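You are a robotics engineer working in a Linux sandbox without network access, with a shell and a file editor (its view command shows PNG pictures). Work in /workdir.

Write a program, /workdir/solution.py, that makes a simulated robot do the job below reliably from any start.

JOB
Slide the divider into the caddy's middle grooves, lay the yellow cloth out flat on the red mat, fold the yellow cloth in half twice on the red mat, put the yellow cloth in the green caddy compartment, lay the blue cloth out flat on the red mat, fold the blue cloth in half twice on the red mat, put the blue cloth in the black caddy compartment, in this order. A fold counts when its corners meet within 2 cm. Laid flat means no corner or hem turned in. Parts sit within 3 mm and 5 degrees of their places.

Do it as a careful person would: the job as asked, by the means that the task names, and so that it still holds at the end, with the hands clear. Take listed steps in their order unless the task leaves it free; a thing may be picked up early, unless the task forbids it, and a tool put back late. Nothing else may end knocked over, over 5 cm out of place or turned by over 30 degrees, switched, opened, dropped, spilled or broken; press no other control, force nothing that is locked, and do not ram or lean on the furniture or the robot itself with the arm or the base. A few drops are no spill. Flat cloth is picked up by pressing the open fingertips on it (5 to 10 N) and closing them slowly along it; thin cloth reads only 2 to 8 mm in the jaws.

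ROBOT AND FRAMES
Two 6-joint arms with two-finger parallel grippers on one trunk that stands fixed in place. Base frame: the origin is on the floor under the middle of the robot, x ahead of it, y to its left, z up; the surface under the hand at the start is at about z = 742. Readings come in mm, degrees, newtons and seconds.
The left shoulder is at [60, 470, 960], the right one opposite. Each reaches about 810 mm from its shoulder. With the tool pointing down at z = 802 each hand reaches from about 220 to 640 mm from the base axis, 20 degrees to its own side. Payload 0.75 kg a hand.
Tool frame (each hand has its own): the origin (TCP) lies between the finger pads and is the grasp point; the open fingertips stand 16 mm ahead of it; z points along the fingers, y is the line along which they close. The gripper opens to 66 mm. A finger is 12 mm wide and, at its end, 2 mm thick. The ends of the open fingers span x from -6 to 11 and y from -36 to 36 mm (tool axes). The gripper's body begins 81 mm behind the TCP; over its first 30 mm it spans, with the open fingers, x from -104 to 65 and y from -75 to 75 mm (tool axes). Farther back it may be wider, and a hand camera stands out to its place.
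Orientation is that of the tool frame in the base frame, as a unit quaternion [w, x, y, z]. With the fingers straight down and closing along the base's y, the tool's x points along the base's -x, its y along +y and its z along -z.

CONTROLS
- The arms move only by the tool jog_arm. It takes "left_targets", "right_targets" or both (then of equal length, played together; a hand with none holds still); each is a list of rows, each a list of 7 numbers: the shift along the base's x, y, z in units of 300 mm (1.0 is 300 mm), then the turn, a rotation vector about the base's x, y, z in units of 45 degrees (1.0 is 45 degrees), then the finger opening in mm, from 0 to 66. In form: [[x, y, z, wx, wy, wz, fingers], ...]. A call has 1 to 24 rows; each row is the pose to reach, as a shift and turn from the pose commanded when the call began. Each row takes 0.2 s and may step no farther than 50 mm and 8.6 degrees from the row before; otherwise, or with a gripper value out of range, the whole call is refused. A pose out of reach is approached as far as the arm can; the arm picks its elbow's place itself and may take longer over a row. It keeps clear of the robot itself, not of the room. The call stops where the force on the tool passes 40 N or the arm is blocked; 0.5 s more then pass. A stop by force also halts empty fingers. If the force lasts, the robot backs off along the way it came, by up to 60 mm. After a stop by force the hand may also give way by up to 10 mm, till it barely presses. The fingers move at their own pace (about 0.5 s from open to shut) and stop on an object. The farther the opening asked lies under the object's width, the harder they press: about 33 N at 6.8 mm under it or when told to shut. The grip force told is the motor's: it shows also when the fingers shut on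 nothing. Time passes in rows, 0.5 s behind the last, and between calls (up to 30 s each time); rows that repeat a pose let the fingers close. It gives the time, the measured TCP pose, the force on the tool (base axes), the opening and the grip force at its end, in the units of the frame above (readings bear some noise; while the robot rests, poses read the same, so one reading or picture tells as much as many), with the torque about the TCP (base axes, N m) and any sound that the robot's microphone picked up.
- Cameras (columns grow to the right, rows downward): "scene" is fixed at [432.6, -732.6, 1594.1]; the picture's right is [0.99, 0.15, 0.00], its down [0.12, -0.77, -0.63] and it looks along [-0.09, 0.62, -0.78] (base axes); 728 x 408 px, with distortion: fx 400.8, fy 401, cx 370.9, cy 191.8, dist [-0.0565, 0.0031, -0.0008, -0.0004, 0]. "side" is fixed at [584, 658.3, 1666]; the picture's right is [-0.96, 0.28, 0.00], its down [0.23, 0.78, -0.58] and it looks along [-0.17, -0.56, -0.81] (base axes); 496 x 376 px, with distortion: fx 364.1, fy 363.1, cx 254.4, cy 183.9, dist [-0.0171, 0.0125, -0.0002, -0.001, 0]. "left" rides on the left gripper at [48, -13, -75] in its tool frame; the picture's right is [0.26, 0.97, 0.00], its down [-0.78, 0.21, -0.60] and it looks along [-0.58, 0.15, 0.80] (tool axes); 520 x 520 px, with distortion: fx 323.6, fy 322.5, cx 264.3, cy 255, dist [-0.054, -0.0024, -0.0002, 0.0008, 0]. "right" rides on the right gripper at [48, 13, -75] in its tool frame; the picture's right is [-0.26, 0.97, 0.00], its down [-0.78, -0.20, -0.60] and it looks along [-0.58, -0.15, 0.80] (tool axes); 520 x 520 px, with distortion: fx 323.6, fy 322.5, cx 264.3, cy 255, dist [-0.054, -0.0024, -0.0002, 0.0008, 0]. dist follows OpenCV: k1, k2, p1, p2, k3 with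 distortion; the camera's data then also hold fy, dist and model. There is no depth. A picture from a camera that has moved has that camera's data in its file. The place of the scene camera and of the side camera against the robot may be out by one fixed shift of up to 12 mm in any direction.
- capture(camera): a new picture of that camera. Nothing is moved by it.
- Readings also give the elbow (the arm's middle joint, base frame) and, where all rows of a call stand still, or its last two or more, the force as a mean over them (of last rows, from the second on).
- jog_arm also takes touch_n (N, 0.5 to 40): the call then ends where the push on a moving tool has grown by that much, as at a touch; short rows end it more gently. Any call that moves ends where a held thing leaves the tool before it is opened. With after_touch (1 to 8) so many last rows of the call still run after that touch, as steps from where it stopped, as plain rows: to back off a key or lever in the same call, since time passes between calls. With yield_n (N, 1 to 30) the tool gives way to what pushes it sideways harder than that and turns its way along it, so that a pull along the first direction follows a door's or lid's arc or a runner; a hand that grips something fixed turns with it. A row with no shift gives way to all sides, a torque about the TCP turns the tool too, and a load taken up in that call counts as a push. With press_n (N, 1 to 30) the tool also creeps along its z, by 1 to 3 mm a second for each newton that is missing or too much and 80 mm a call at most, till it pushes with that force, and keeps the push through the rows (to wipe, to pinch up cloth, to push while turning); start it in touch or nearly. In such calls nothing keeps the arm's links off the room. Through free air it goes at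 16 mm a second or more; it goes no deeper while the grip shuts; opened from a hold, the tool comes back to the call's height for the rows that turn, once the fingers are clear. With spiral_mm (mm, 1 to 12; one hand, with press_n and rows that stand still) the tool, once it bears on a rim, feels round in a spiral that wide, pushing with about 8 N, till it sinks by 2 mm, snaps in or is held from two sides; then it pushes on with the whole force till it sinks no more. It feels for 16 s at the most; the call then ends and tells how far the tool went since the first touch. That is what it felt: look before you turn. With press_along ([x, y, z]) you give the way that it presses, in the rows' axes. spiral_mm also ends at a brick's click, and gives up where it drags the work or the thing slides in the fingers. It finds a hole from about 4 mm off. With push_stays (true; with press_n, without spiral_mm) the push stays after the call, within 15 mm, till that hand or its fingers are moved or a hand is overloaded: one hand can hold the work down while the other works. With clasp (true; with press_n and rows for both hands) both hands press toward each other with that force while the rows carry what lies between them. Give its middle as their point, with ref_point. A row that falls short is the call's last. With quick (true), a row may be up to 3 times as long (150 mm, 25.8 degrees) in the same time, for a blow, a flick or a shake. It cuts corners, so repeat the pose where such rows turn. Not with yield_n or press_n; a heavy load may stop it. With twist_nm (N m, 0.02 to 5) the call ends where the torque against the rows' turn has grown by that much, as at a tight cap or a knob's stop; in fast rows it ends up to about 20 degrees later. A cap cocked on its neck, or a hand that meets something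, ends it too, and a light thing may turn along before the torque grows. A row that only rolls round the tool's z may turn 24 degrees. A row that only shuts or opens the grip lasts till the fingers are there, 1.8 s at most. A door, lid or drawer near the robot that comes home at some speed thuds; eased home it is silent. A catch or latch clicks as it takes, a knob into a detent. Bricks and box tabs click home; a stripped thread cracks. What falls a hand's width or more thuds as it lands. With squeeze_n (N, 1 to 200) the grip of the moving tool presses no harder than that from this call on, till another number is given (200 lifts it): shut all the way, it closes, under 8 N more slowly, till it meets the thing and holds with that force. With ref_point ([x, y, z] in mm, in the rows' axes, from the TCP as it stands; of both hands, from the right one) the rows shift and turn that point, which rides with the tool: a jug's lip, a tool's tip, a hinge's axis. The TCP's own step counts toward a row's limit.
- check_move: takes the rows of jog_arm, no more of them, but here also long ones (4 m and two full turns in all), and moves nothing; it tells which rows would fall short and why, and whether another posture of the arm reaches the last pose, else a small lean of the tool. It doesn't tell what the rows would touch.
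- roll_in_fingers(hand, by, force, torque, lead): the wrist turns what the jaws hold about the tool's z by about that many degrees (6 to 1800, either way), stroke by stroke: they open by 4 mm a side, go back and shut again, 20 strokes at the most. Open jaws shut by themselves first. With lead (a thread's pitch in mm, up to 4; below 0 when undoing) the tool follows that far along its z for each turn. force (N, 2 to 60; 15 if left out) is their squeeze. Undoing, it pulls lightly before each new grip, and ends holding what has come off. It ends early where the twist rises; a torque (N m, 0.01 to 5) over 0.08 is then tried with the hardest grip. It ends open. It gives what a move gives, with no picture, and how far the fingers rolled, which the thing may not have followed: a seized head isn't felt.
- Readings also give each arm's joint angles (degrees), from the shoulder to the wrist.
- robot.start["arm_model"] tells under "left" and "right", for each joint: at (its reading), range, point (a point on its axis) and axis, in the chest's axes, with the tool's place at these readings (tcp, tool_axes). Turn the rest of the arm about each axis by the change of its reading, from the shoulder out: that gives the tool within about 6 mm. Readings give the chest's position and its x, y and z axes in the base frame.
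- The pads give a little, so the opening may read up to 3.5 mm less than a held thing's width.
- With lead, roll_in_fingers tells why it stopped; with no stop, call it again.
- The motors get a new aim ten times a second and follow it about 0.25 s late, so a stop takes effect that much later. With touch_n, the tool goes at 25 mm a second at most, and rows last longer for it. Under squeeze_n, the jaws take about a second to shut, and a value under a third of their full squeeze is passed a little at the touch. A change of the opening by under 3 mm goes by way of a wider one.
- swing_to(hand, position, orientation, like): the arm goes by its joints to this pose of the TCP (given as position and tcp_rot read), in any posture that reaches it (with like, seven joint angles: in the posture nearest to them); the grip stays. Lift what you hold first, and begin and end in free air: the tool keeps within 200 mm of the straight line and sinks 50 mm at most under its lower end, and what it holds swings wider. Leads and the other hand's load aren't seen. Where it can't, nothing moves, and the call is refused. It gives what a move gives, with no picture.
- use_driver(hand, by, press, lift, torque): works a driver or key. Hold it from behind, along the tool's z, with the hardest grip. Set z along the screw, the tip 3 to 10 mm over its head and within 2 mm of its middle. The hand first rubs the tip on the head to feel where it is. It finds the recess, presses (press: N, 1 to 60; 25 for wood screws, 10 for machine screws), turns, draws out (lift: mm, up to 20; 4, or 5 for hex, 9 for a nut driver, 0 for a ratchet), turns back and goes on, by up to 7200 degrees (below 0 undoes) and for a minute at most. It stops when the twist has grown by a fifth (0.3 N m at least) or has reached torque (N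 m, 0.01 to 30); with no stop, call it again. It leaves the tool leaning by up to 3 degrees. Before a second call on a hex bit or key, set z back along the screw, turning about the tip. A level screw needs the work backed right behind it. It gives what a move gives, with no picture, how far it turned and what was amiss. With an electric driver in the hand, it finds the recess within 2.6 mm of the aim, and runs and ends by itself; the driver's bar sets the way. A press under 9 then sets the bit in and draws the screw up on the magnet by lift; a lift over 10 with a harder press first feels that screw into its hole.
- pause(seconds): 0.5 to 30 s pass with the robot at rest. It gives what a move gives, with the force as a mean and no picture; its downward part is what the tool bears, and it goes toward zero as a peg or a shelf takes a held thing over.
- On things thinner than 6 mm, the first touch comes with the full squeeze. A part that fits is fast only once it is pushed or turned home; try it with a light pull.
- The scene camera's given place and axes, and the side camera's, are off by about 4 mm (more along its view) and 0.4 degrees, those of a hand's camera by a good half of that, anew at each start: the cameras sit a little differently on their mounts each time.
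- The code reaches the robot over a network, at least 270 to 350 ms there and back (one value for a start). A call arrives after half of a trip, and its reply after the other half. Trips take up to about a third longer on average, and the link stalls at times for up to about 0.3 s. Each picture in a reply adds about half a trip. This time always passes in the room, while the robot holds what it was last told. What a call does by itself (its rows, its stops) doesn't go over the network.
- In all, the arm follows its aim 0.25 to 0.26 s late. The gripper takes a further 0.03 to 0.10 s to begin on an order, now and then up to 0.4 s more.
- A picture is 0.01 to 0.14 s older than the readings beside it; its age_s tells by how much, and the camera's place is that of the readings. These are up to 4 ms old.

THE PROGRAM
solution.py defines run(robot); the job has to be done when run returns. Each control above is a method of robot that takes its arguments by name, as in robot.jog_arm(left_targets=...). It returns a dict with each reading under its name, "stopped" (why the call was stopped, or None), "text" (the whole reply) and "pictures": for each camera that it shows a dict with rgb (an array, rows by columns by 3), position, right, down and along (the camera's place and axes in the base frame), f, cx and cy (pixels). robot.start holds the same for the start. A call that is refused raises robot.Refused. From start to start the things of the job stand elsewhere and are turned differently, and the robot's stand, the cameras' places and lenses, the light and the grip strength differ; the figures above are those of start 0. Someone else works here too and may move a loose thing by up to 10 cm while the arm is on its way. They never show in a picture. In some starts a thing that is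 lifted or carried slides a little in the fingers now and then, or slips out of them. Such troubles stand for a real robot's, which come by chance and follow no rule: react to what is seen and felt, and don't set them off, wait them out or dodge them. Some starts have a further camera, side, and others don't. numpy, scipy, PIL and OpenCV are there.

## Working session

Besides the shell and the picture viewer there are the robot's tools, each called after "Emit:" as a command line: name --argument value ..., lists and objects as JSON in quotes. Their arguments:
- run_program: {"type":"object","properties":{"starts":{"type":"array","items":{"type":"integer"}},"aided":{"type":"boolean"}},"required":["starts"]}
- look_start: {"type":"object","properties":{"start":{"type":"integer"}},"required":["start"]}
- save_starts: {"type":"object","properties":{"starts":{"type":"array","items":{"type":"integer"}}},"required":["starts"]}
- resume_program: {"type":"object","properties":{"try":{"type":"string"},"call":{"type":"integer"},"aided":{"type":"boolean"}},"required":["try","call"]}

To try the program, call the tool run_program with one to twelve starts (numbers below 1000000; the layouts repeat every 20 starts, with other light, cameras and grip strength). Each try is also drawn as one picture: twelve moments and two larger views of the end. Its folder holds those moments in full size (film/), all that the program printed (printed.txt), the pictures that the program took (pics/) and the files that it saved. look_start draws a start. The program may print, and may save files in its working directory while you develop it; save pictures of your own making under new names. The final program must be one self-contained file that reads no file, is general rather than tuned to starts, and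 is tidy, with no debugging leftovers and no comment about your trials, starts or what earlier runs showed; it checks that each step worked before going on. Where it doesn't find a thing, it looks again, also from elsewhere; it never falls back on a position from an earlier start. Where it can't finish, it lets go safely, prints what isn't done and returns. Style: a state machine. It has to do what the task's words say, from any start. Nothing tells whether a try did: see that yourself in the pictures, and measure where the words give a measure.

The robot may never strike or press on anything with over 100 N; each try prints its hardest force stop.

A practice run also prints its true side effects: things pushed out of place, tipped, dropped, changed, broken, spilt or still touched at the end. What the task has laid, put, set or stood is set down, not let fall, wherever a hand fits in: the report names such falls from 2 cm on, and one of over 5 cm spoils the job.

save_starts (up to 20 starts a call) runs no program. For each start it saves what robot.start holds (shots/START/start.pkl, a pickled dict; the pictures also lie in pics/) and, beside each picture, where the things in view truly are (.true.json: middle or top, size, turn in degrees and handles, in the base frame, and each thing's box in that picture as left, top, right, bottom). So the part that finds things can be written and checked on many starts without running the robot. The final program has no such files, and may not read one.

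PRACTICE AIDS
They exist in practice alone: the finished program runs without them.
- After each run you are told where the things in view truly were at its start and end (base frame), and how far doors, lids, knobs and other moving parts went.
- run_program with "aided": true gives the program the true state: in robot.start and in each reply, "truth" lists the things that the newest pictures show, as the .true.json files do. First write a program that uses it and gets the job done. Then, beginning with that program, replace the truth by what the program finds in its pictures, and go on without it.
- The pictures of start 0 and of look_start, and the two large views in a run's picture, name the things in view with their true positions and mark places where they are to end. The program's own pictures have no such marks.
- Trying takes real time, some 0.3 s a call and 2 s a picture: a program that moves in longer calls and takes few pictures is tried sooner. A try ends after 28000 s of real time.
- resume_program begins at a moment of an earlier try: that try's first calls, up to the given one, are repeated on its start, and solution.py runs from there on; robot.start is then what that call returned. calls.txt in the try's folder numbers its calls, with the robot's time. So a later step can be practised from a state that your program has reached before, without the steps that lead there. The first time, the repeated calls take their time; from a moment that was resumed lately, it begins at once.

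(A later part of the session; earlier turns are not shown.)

View /workdir/pics/o.png

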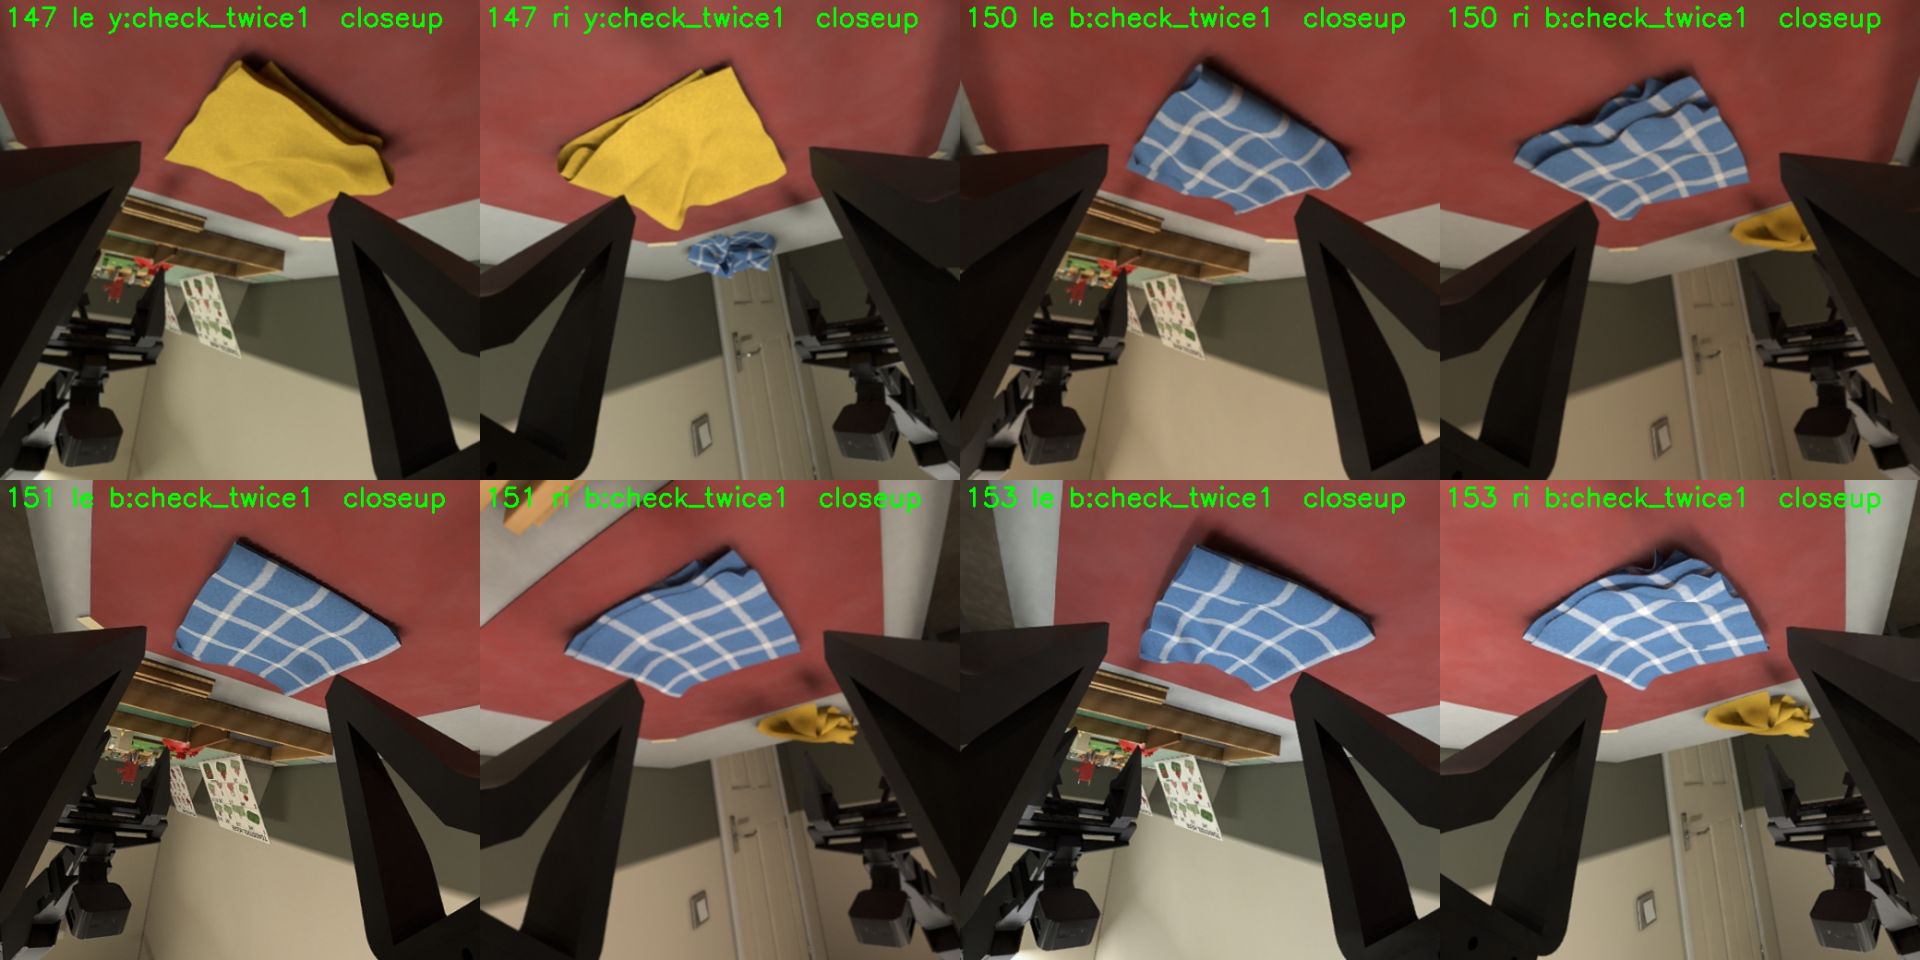

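```bash
cd /workdir; wc -l src/*.py dev/hook.py dev/e18.py; cat src/f_cloth_job.py
```

```text
    83 src/a_geometry.py
   228 src/b_view.py
   334 src/c_arm.py
   168 src/d1_cloth_sight.py
   135 src/d2_wood_sight.py
   191 src/e1_handling.py
    20 src/e2_machine.py
   186 src/e3_divider_job.py
   542 src/f_cloth_job.py
    59 src/g_job.py
    92 dev/hook.py
    40 dev/e18.py
  2078 total


# ---------------------------------------------------------------- the work on one cloth

PINCH_TRIES = ((0.3, 7), (1.3, 10), (-1.0, 10))


def lookout(rig, mat, hand, x=10, y=205, z=1025, yaw=127):
    """A pose high on the hand's own side of the mat, its camera looking inward."""
    side = SIDE[hand]
    return rig.arms[hand].leaning(at(mat.world([x, y * side]), z), mat.yaw - yaw * side, grip=OPEN)


class ClothJob(Machine):
    FIRST = "inspect"
    LIMITS = dict(inspect=70, search=5, fetch=5, take_any=16, draw_out=30, take_tail=44, comb=16, take_neighbour=24, smooth=18,
                  unroll=18, pull=18, free_corner=18, fold_once=8, check_once=8, bare_hem=14, take_hem=16, fold_twice=8,
                  check_twice=12, peel=8, stow=6, check_stowed=4)
    PACKET = np.array([376.0, -25.0])

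    def __init__(self, rig, mat, caddy, colour, side):
        self.rig, self.mat, self.caddy, self.colour, self.side = rig, mat, caddy, colour, side
        self.views, self.chart = [], None
        self.missed = []
        self.holder, self.last, self.smoothed, self.slid, self.freed, self.bared = None, None, 0, 0, 0, 0
        self.cornered, self.drawn, self.combed, self.crease = False, 0, False, None
        self.lies = {}
        self.lane = mat.origin[1] / 2

    @property
    def compartment(self):
        return self.caddy.world([self.side * Caddy.COMPARTMENT, 0])

    # -- looking

    def see(self, poses, fixed=False):
        for hand in poses:
            self.rig.untangle(hand)
        self.rig.move(poses)
        self.views = [self.rig.look(hand, self.mat) for hand in poses]
        self.views += [self.rig.look(camera) for camera in self.rig.fixed if fixed]
        self.chart = Chart(self.mat, self.colour, self.views)
        return self.chart.area > 3000

    def see_mat(self):
        return self.see({hand: lookout(self.rig, self.mat, hand) for hand in HANDS})

    def see_packet(self):
        place = Frame(self.PACKET, self.mat.yaw)
        return self.see({hand: lookout(self.rig, place, hand, 0, 150, 930, 90) for hand in HANDS})

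    def is_on_mat(self):
        return (np.abs(self.mat.local(self.chart.outline()[0])) < MAT_HALF + 3).all()

    def is_spread(self):
        """Whether the cloth lies flat on the mat, the tips of its corners apart."""
        quad = Quad(self.chart)
        return (self.is_on_mat() and quad.free > 0.85 and quad.sides.min() > CLOTH - 8
                and self.chart.area > 0.975 * CLOTH ** 2 and quad.missing.max() < 20 and quad.wavy < 8)

    def best_corner(self, hand, cost, reach=38):
        def total(corner):
            return corner.doubt + cost(corner) + 1.5 * sum(length(corner.tip - tip) < 25 for tip in self.missed)

        corners = [corner for corner in self.chart.corners(reach)
                   if corner_pinch(self.rig, hand, corner, corner.inward, OPEN, 0) is not None]
        return min(corners, key=total, default=None)

    def near_corners(self):
        """The two ends of the hem nearest to the robot, if the cloth lies mostly open."""
        if self.chart.area < 0.56 * CLOTH ** 2:
            return None
        corners = self.chart.corners()
        ends = {hand: min(corners, key=lambda corner: length(corner.tip - spot) + 4 * corner.doubt)
                for hand, spot in zip(HANDS, Quad(self.chart).corners)}
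        return ends if 200 < length(ends["left"].tip - ends["right"].tip) < CLOTH + 35 else None

    # -- taking hold

    def take(self, corners, closings, opening, turn_by, depth):
        """Pinch corners, aiming again from just above them. Gives whether all are held."""
        rig, hands = self.rig, list(corners)

        def aim(hand, attempt):
            corner = corners[hand]
            closing = closings[hand] if attempt < 2 else left_of(closings[hand]) + closings[hand]
            pose = corner_pinch(rig, hand, corner, closing, opening, turn_by, depth + 5 * attempt)
            if pose and length(pose.lean) > 8:
                return corner_pinch(rig, hand, corner, closing, opening, turn_by, depth + 5 * attempt + 4) or pose
            return pose

        def spaced(poses):
            return apart(rig, poses) if len(poses) > 1 else poses

        for attempt, (tilt, press) in enumerate(PINCH_TRIES):
            aims = {hand: aim(hand, attempt) for hand in corners}
            if None in aims.values() or rig.move({hand: viewing(pose) for hand, pose in spaced(aims).items()}):
                break
            closer = Chart(self.mat, self.colour, self.views + [rig.look(hand, self.mat) for hand in corners])
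            if closer.area < 3000:
                break
            for hand, corner in corners.items():
                again = min(closer.corners(corner.reach), default=corner,
                            key=lambda other: length(other.tip - corner.tip) + 4 * other.doubt)
                corners[hand] = again if length(again.tip - corner.tip) < (40 if attempt else 25) else corner
            if any(np.linalg.norm(closer.outline()[0] - corner.tip, axis=1).min() > 15 for corner in corners.values()):
                break
            aims = spaced({hand: aim(hand, attempt) or pose for hand, pose in aims.items()})
            self.lies.update({hand: heading(corner.inward) - aims[hand].yaw for hand, corner in corners.items()})
            if pinch(rig, {hand: tilted(pose, toward(rig.arms[hand].radial(pose.tip)), tilt)
                           for hand, pose in aims.items()}, press=press):
                self.missed = []
                return True
            corners = {hand: corner for hand, corner in corners.items() if not rig.holds(hand)}
            unpinch(rig, dict.fromkeys(corners, np.zeros(2)), opening)
        self.missed += [corner.tip for corner in corners.values()]
        let_go(rig, [hand for hand in hands if rig.holds(hand)], opening)
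        return False

    def take_along_hem(self, hand, corner, opening, turn_by, depth):
        longer = max(corner.runs, key=lambda end: length(end - corner.tip))
        return self.take({hand: corner}, {hand: unit(longer - corner.tip)}, opening, turn_by, depth)

    def start_again(self):
        let_go(self.rig, [hand for hand in HANDS if self.rig.arms[hand].grip == 0], OPEN, MAT_Z + 18)
        return "inspect"

    def held_gap(self):
        return length(self.rig.pose("left").tip - self.rig.pose("right").tip)

    # -- states

    def inspect(self):
        if not (self.see_mat() and self.is_on_mat()):
            self.views += [self.rig.look(camera) for camera in self.rig.fixed]
            rough = Chart(self.mat, self.colour, self.views)
            x, y = self.mat.local(rough.middle) if rough.area > 3000 else (30, 320)
            self.chart = rough
            if y > 150:
                self.see({"left": lookout(self.rig, self.mat, "left", x - 20, y + 60, 1025, 90)}, fixed=True)
            if self.chart.area < 3000:
                return "search"
        last, self.last, share = self.last, None, self.chart.area / CLOTH ** 2
        if self.is_spread():
            return "free_corner" if Quad(self.chart).lacks.max() > 70 and self.freed < 3 else "fold_once"
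        if last == "smooth" and share > 0.7:
            return "unroll"
        if last in ("unroll", "free_corner") and share > 0.88:
            return "pull"
        if last == "pull" and share > 0.93 and self.slid < 2:
            return "unroll"
        return "smooth" if self.smoothed < 4 and self.near_corners() else "take_any"

    def search(self):
        """Look for the cloth farther off, on both sides."""
        rig = self.rig
        x, y = 90 * toward(135 * self.visits["search"]) + [0, 340]
        if self.see({"left": lookout(rig, self.mat, "left", x, y, 1060, 70)}, fixed=True):
            return "fetch"
        caddy, self.views = see_caddy(rig, self.mat, self.caddy, self.visits["search"] - 1)
        self.caddy = caddy or self.caddy
        self.chart = Chart(self.caddy, self.colour, self.views, Caddy.FLOOR + 3)
        return "fetch" if self.chart.area > 3000 else "inspect"

    def fetch(self):
        """Pinch the cloth wherever there is room for the fingers, and bring it to the middle of the mat."""
        rig, chart = self.rig, self.chart
        spots = chart.mat.world(np.argwhere(chart.mask) + chart.LOW)
        local = np.abs(self.caddy.local(spots))
        room = np.minimum(np.abs((Caddy.HALF - local).min(axis=1)), np.where(local[:, 1] < 140, local[:, 0], 99))
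        depth = ndimage.distance_transform_edt(chart.mask)[chart.mask]
        spot = spots[np.argmax(np.minimum(depth, 45) - 3 * np.maximum(45 - room, 0) - spots[:, 0] / 50)]
        hand = "left" if self.mat.local(spot)[1] > 0 else "right"
        pose = pinch_at(rig, hand, spot, toward(rig.arms[hand].radial(spot) + 90), PINCH + 8, z=Caddy.FLOOR + 4)
        if pose and not rig.move({hand: pose.but(by=120 * UP)}) and pinch(rig, {hand: pose}, press=9):
            far, near = self.mat.world([20, -SIDE[hand] * 20]), self.mat.world([-60, SIDE[hand] * 70])
            rig.move({hand: [Pose(at(xy, z), pose.yaw, grip=0) for xy, z in
                             ((spot, 1080), (far, 1080), (far, 950), (near, 790))]}, step=36)
        return self.start_again()

    def take_any(self):
        """Take the corner that looks most like a true one, lying flat."""
        self.holder = "left" if self.mat.local(self.chart.middle)[1] > 30 else "right"

        points = self.chart.outline()[0]

        def cost(corner):
            """A point with the whole diagonal behind it is a true corner, whatever its shape."""
            sure = np.linalg.norm(points - corner.tip, axis=1).max() > 1.2 * CLOTH
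            hem = min(max(length(end - corner.tip) for end in corner.runs), 100)
            return length(corner.tip - self.mat.origin) / 200 - hem / 100 - sure * (0.8 * corner.doubt + 1)

        corner = self.best_corner(self.holder, cost, 17)
        if corner is None:
            return "fetch"
        self.smoothed, self.drawn, self.cornered = 0, 0, False
        self.note = (self.mat.local(corner.tip).round().tolist(), round(corner.doubt, 1))
        turn_by = wrap(heading(np.subtract(*self.trail())) - heading(corner.inward))
        return "draw_out" if self.take_along_hem(self.holder, corner, PINCH, turn_by, 12) else "inspect"

    def trail(self):
        """Where the holding hand begins and ends when it draws the cloth out."""
        side, y = SIDE[self.holder], 0.6 * self.mat.origin[1]
        return np.array([265, y - side * 170]), np.array([620, y + side * 130])

    def draw_out(self):
        """Let the cloth hang from one hand and draw it over the mat, so that a corner trails behind."""
        rig, hand, (start, end) = self.rig, self.holder, self.trail()
        now, radial = rig.pose(hand), rig.arms[hand].radial((start + end) / 2)
        yaw = heading(start - end) - self.lies[hand] + (0, 30, -30)[self.drawn % 3]
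        yaw = radial + np.clip(wrap(yaw - radial), -140, 140)
        hang = 400 if self.cornered or self.drawn % 2 == 0 else 300
        here = now.tip[:2]
        way = [Pose(at(here, 980), now.yaw, grip=0), Pose(at((here + start) / 2, 1215), yaw, grip=0),
               Pose(at(start, 1215), yaw, grip=0)]
        fall = [Pose(at(start + share * (end - start), MAT_Z + height), yaw, grip=0)
                for share, height in ((0.1, hang + 18), (0.75, 0.6 * hang), (1, 108))]
        self.drawn, self.combed = self.drawn + 1, False
        ways = {hand: way, OTHER[hand]: rig.way_aside(OTHER[hand])[1:] if rig.pose(OTHER[hand]).tip[2] > 880 else
                rig.way_aside(OTHER[hand])}
        if rig.move(ways, rest=3) or rig.move({hand: fall}, step=32) or not rig.holds(hand):
            return self.start_again()
        return "take_tail"

    def tail(self):
        """The point of the cloth that lies farthest from the holding hand, and the way to it."""
        points, anchor = self.chart.outline()[0], self.rig.pose(self.holder).tip[:2]
        end = points[np.linalg.norm(points - anchor, axis=1).argmax()]
        return end, end - anchor

    def take_tail(self):
        """Take the trailing corner if it lies flat. Held by two opposite corners, the cloth is laid as a triangle."""
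        rig, hand, anchor = self.rig, OTHER[self.holder], self.rig.pose(self.holder).tip[:2]
        spot = np.array([0.62, 0.38]) @ self.trail()

        def cost(corner):
            hem = min(length(run - corner.tip) for run in corner.runs)
            return (length(self.tail()[1]) - length(corner.tip - anchor)) / 15 + max(70 - hem, 0) / 30

        for distance in (350, 300):
            if not self.see({hand: rig.arms[hand].aiming(at(spot, MAT_Z), -SIDE[hand] * 130, 8, distance)}, fixed=True):
                return self.start_again()
            spot = self.tail()[0]
            if self.views[0].inside(self.views[0].project(at(spot, MAT_Z)), 45).all():
                break
        corner, farthest = self.best_corner(hand, cost), length(self.tail()[1])
        self.note = corner and (round(corner.doubt, 1), round(cost(corner), 1), round(farthest))
        poor = corner is None or corner.doubt + cost(corner) > 2.7 + 0.4 * self.drawn or len(self.missed) > 1
        if (poor or farthest < 295) and not self.combed and not self.missed:
            return "comb"
        if poor:
            self.missed = []
            return "draw_out" if self.drawn < 3 else self.start_again()
        nearer = min(corner.edges, key=lambda edge: edge[0])
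        if not self.take({hand: corner}, {hand: nearer}, PINCH, -SIDE[hand] * 100, 14):
            return "take_tail"
        opposite = farthest > (270 if self.cornered else 295)
        if opposite and not lay(rig, np.array([282, self.mat.origin[1] + 20]), 90, self.held_gap() + 10, 205, 320):
            return self.start_again()
        let_go(rig, [self.holder], OPEN, MAT_Z + (4 if opposite else 20))
        self.holder, self.cornered, self.drawn = hand, True, 0
        return "take_neighbour" if opposite else "draw_out"

    def comb(self):
        """Stroke the tail outward, which turns a corner that lies folded on top of it back out."""
        hand, (end, way) = OTHER[self.holder], self.tail()
        self.combed = True
        sweep(self.rig, {hand: end - 55 * unit(way)}, {hand: min(105, (end[0] - 275) / max(-unit(way)[0], 0.1) + 55) * unit(way)})
        return "take_tail" if self.rig.holds(self.holder) else self.start_again()

    def take_neighbour(self):
        """Take the trailing tip, which is a corner next to the held one, and lay the cloth open."""
        hand, anchor = OTHER[self.holder], self.rig.pose(self.holder).tip[:2]
        if not self.see({hand: lookout(self.rig, self.mat, hand, 30, 130, 1010, 110)}, fixed=True):
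            return self.start_again()

        def outer_hem(corner):
            return max(corner.runs, key=lambda end: unit(end - corner.tip) @ unit(corner.tip - anchor)) - corner.tip

        def cost(corner):
            fits = corner.tip[0] - anchor[0] > 150 and 200 < length(corner.tip - anchor) < CLOTH + 10
            return (length(outer_hem(corner)) < 90) * 0.7 + (not fits) * 9 - (corner.tip[0] - anchor[0] - 200) / 100

        corner = self.best_corner(hand, cost)
        if corner is None or corner.doubt + cost(corner) > 5 or len(self.missed) > 2:
            self.missed = []
            return "draw_out"
        turn_by = wrap(90 - heading(SIDE[hand] * (corner.tip - anchor)))
        if not (self.take({hand: corner}, {hand: unit(outer_hem(corner))}, PINCH, turn_by, 14)
                if length(outer_hem(corner)) >= 90 else self.take_along_hem(hand, corner, PINCH, turn_by, 14)):
            return "take_neighbour"
        return self.lay_open()

    def lay_open(self):
        span = np.clip(self.held_gap(), CLOTH - 2 * PINCH + 20, CLOTH - 24)
        lay(self.rig, np.array([598, self.lane]), 90, span, 255, -345)
        self.smoothed = 0
        return self.start_again()

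    def smooth(self):
        """Lift the cloth by its near hem and draw it flat."""
        corners = self.near_corners()
        hem = corners["left"].tip - corners["right"].tip
        self.smoothed += 1
        if not self.take(corners, dict.fromkeys(HANDS, left_of(unit(hem))), PINCH, wrap(90 - heading(hem)), 12):
            return "inspect"
        if not lay(self.rig, np.array([284, self.lane]), 90, self.held_gap() + 6, 240, 330):
            return self.start_again()
        let_go(self.rig, HANDS, PINCH + 12)
        self.last, self.slid, self.freed = "smooth", 0, 0
        return "inspect"

    def shortfall(self):
        """By how much the cloth is shorter than it should be from its near hem to its far one."""
        quad = Quad(self.chart)
        lines = np.linspace(quad.corners[0], quad.corners[1], 31)[1:-1]
        steps = np.arange(-40, 360)[:, None] * unit(quad.middles[2] - quad.middles[0])
        return CLOTH - min(self.chart.covers(start + steps).sum() for start in lines[1:-1])

    def slide_by_side(self, side, distance):
        """Slide the cloth by two of its corners, outward over the side between them."""
        shape = Folded(self.chart)
        outward = -shape.inwards[side]
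        along = left_of(outward)
        ends = [(shape.tips[side] + 22 * along - 15 * outward, distance * outward - 8 * along),
                (shape.tips[(side + 1) % 4] - 22 * along - 15 * outward, distance * outward + 8 * along)]
        ends.sort(key=lambda end: -end[0][1])
        sweep(self.rig, *({hand: end[k] for hand, end in zip(HANDS, ends)} for k in (0, 1)))

    def unroll(self):
        """Slide the cloth away from its tucked hem, which clings to the mat and rolls out."""
        room = 640 - self.chart.outline()[0][:, 0].max()
        self.slide_by_side(2, max(min(2 * self.shortfall() + 10, room), 20))
        self.last, self.slid = "unroll", self.slid + 1
        return "inspect"

    def pull(self):
        """Slide the cloth back, which draws the last wrinkles out."""
        reaches = self.chart.outline()[0][:, 0]
        wanted = max(2 * self.shortfall() + 10, reaches.max() - self.mat.origin[0] - MAT_HALF[0] + 30)
        self.slide_by_side(0, max(min(wanted, reaches.min() - 265), 20))
        self.last = "pull"
        return "inspect"

    def free_corner(self):
        """Lift a corner whose tip is turned under, so that it springs out, and lay it down trailing."""
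        rig, quad = self.rig, Quad(self.chart)
        self.last, self.freed = "free_corner", self.freed + 1
        worst = quad.lacks.argmax()
        hand, inward = "right" if worst in (1, 2) else "left", unit(self.chart.middle - quad.corners[worst])
        closings = (left_of(inward), inward) if V['across'] == (self.freed % 2 == 1) else (inward, left_of(inward))
        poses = [pinch_at(rig, hand, quad.corners[worst] + 52 * inward, closing, PINCH - 4) for closing in closings]
        pose = min(filter(None, poses), key=lambda pose: length(pose.lean) // 15, default=None)
        self.note = (int(worst), pose and ('along' if abs(pose.matrix[:2, 1] @ inward) > 0.7 else 'across'))
        if pose is None or rig.move({hand: pose.but(by=80 * UP)}):
            return "inspect"
        if pinch(rig, {hand: pose}):
            now = rig.pose(hand)
            rig.move({hand: [now.but(by=at(shift * inward, height)) for shift, height in
                             ((-8, 45), (-8, 45), (-4, 26), (18, 6), (24, 0))]}, step=12)
        unpinch(rig, {hand: -26 * inward * rig.holds(hand)}, PINCH)
        return "inspect"

    def look_closer(self, poses):
        """Look from just above some pinches. Gives whether the cloth still lies as before."""
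        rig = self.rig
        if rig.move({hand: [pose.but(by=at((0, SIDE[hand] * max(0, 130 - SIDE[hand] * pose.tip[1]) * (len(poses) - 1)), 150)),
                            pose.but(by=100 * UP)] for hand, pose in poses.items()}):
            return False
        views = [rig.look(hand, self.mat) for hand in poses]
        stayed = not Chart(self.mat, self.colour, views).has_left(self.chart)
        self.views += views
        self.chart = Chart(self.mat, self.colour, self.views)
        return stayed and self.chart.area > 3000

    def pinch_surely(self, poses):
        """Pinch, and pinch again with a hand that has missed. Gives whether all hold."""
        rig = self.rig
        for tilt, press in PINCH_TRIES:
            empty = {hand: tilted(pose, toward(rig.arms[hand].radial(pose.tip)), tilt)
                     for hand, pose in poses.items() if not rig.holds(hand)}
            if pinch(rig, empty, press=press):
                return True
            unpinch(rig, {hand: np.zeros(2) for hand in empty if not rig.holds(hand)}, PINCH)
        return False

    def fold_once(self):
        """Lift the cloth by the ends of its middle line, and lay the hanging halves down together."""
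        rig = self.rig

        def aim():
            _, right, _, left = Quad(self.chart).middles
            inward = unit(left - right)
            poses = {hand: line_pinch(rig, hand, end + 1.5 * left_of(inward) - 12 * SIDE[hand] * inward, -SIDE[hand] * inward)
                     for hand, end in zip(HANDS, (left, right))}
            return None if None in poses.values() else poses

        poses = aim()
        if poses is None:
            self.last = "unroll"
            return "pull"
        if not (self.look_closer(poses) and self.pinch_surely(aim() or poses)
                and lay(rig, np.array([430, 80]), 0, self.held_gap() + 18, 124, 185, 20)):
            return self.start_again()
        let_go(rig, HANDS, 22, MAT_Z + 11, (0, 14))
        self.bared = 0
        return "check_once"

    def check_once(self):
        if not self.see_mat():
            return "inspect"
        shape = Folded(self.chart)
        self.note = [Folded(Chart(self.mat, self.colour, [view])).sides[::2].round().tolist() for view in self.views]
        if shape.sides[::2].max() > 200 or shape.sides[1::2].min() < 250:
            return "inspect"
        return "bare_hem" if shape.sides[::2].max() < 165 and shape.sides[1::2].min() > 280 else "peel"

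    def hem(self):
        """The middle of the halved cloth's open side, and the way from there to the middle of its crease."""
        _, hem, _, crease = Folded(self.chart).middles
        return hem, unit(crease - hem)

    def bare_hem(self):
        """Slide the middle of the upper hem back a little, so that the lower one can be pinched."""
        hem, inward = self.hem()
        self.crease = Folded(self.chart).middles[3]
        self.bared += 1
        sweep(self.rig, {"right": hem + (6 + 10 * self.bared) * inward}, {"right": V['bare'] * inward})
        return "take_hem"

    def take_hem(self):
        """Pinch the lower hem and lift it a little, to see that no cloth stays on the mat under it."""
        rig = self.rig

        def aim():
            hem, inward = self.hem()
            return line_pinch(rig, "right", hem + V['inset'] * inward, inward)

        pose = aim()
        if pose is None or not self.look_closer({"right": pose}):
            return "check_once"
        pose, (hem, inward) = aim() or pose, self.hem()
        if self.pinch_surely({"right": pose}):
            now = rig.pose("right")
            rig.move({"right": now.but(lean=29 * inward).with_tip_at(at(now.tip[:2] + V['push'] * inward, MAT_Z + 42))}, step=15)
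            under = hem + np.mgrid[10:28, -12:12].T.reshape(-1, 2) @ [inward, left_of(inward)]
            left = Chart(self.mat, self.colour, [rig.look("right")]).covers(under).mean()
            self.note = round(left, 2), rig.opening("right")
            if rig.holds("right") and left < 0.4:
                return "fold_twice"
            rig.move({"right": now}, step=15)
            unpinch(rig, {"right": np.zeros(2)}, PINCH)
        return "check_once" if self.bared < 3 else "peel"

    def fold_twice(self):
        """Lift the halved cloth by its crease too, and lay it down as before."""
        rig, held = self.rig, self.rig.pose("right")
        inward = unit(held.tip[:2] - self.crease)

        def aim():
            points = self.chart.outline()[0]
            edge = points[np.linalg.norm(points - self.crease, axis=1).argmin()]
            spot = self.crease + ((edge - self.crease) @ inward + V['crease']) * inward
            pose = line_pinch(rig, "left", spot, inward, camera_inside=True)
            return pose and {"left": apart(rig, {"left": pose, "right": held}, ["left"])["left"]}

        poses = aim()
        if poses is None or rig.move({"left": [poses["left"].but(by=at(-away * inward, height))
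                                               for away, height in ((120, 140), (5, 100))]}):
            return self.start_again()
        self.chart = Chart(self.mat, self.colour, [rig.look("left", self.mat)])
        if not (self.chart.area > 3000 and self.pinch_surely(aim() or poses)
                and lay(rig, self.PACKET + [74, 0], 90, self.held_gap() + V['span'], 124, -175, 10, 1)):
            return self.start_again()
        let_go(rig, HANDS, 22, MAT_Z + 12, (14, 0))
        return "check_twice"

    def check_twice(self):
        if not self.see_packet():
            return "inspect"
        return "stow" if Folded(self.chart).sides.max() < 178 and self.chart.area < 27000 else "peel"

    def peel(self):
        """Turn the top corner of a badly folded cloth back, take the corner under it too, and lay the cloth open."""
        rig = self.rig
        self.see_mat()
        spot = Folded(self.chart).tips[1]
        corner = self.best_corner("left", lambda corner: length(corner.tip - spot) / 15)
        if corner is None or not self.take({"left": corner}, {"left": toward(0)}, PINCH, -130, 24):
            return "inspect"
        now, tip = rig.pose("left"), corner.tip + 180 * corner.inward
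        yaw = rig.arms["left"].within_turn(tip, now.yaw - 130)
        rig.move({"left": [Pose(at((now.tip[:2] + tip) / 2, MAT_Z + 105), (now.yaw + yaw) / 2, grip=0),
                           Pose(at(tip, MAT_Z + 85), yaw, -15 * corner.inward, 0)]}, step=30)
        self.holder, self.cornered, self.drawn, self.missed = "left", True, 0, []
        if not (rig.holds("left") and self.see({"right": rig.arms["right"].aiming(at(spot, MAT_Z), 90, 20, 300)})):
            return self.start_again()
        corner = self.best_corner("right", lambda corner: length(corner.tip - spot) / 25)
        self.note = corner and (round(corner.doubt, 1), round(length(corner.tip - spot)))
        if corner is None or corner.doubt + length(corner.tip - spot) / 25 > 5 or not self.take(
                {"right": corner}, {"right": toward(0)}, PINCH, 40, 24):
            return "draw_out"
        return self.lay_open()

    def stow(self):
        """Lift the packet by the middle of its last crease, and lay it into the compartment."""
        rig, shape = self.rig, Folded(self.chart)
        rig.park("left")
        self.caddy = see_caddy(rig, self.mat, self.caddy)[0] or self.caddy
        edge, inward, way = shape.middles[2], shape.inwards[2], toward(-90 + wrap(self.caddy.yaw, 180))
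        turn_by = wrap(heading(way) - heading(-inward))
        pose = edge_pinch(rig, "right", edge, inward, 36, 7, turn_by)
        if pose is None or rig.move({"right": viewing(pose)}):
            return "inspect"
        if Chart(self.mat, self.colour, [rig.look("right", self.mat)]).has_left(self.chart):
            return "check_twice"
        if not pinch(rig, {"right": pose}, {"right": inward * (pose.grip / 2 + 4)}):
            let_go(rig, ["right"], PINCH)
            return "check_twice"
        now = rig.pose("right")

        def station(along, height, tilt=0):
            tip = at(self.compartment + along * way, Caddy.FLOOR + height)
            return Pose(tip, now.yaw + turn_by, -tilt * way, 0).with_tip_at(tip)

        rig.move({"right": [now.but(by=at(inward * 25, 90), lean=(0, 0)), now.but(by=at(inward * 50, 190), lean=(0, 0)),
                            station(-120, 190)]}, step=34, rest=2)
        if rig.holds("right"):
            rig.move({"right": [station(-120, 145), station(-65, 122), station(0, 60, 10), station(40, 24, 20),
                                station(56, 14, 20)]}, step=22)
        let_go(rig, ["right"], 26, Caddy.FLOOR + 12 if rig.holds("right") else np.inf, 8 * way)
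        return "check_stowed"

    def check_stowed(self):
        rig = self.rig
        rig.move({"right": rig.pose("right").but(by=60 * UP, grip=OPEN)})
        rig.move({"right": rig.arms["right"].aiming(at(self.compartment - [0, 25], Caddy.FLOOR), 90, -2, 380)})
        self.views = [rig.look("right")]
        self.chart = Chart(self.caddy, self.colour, self.views, Caddy.FLOOR + 4)
        if self.chart.area < 3000:
            return "inspect"
        return "done" if Folded(self.chart).sides.max() < 175 and self.chart.area > 17000 else "fetch"
```

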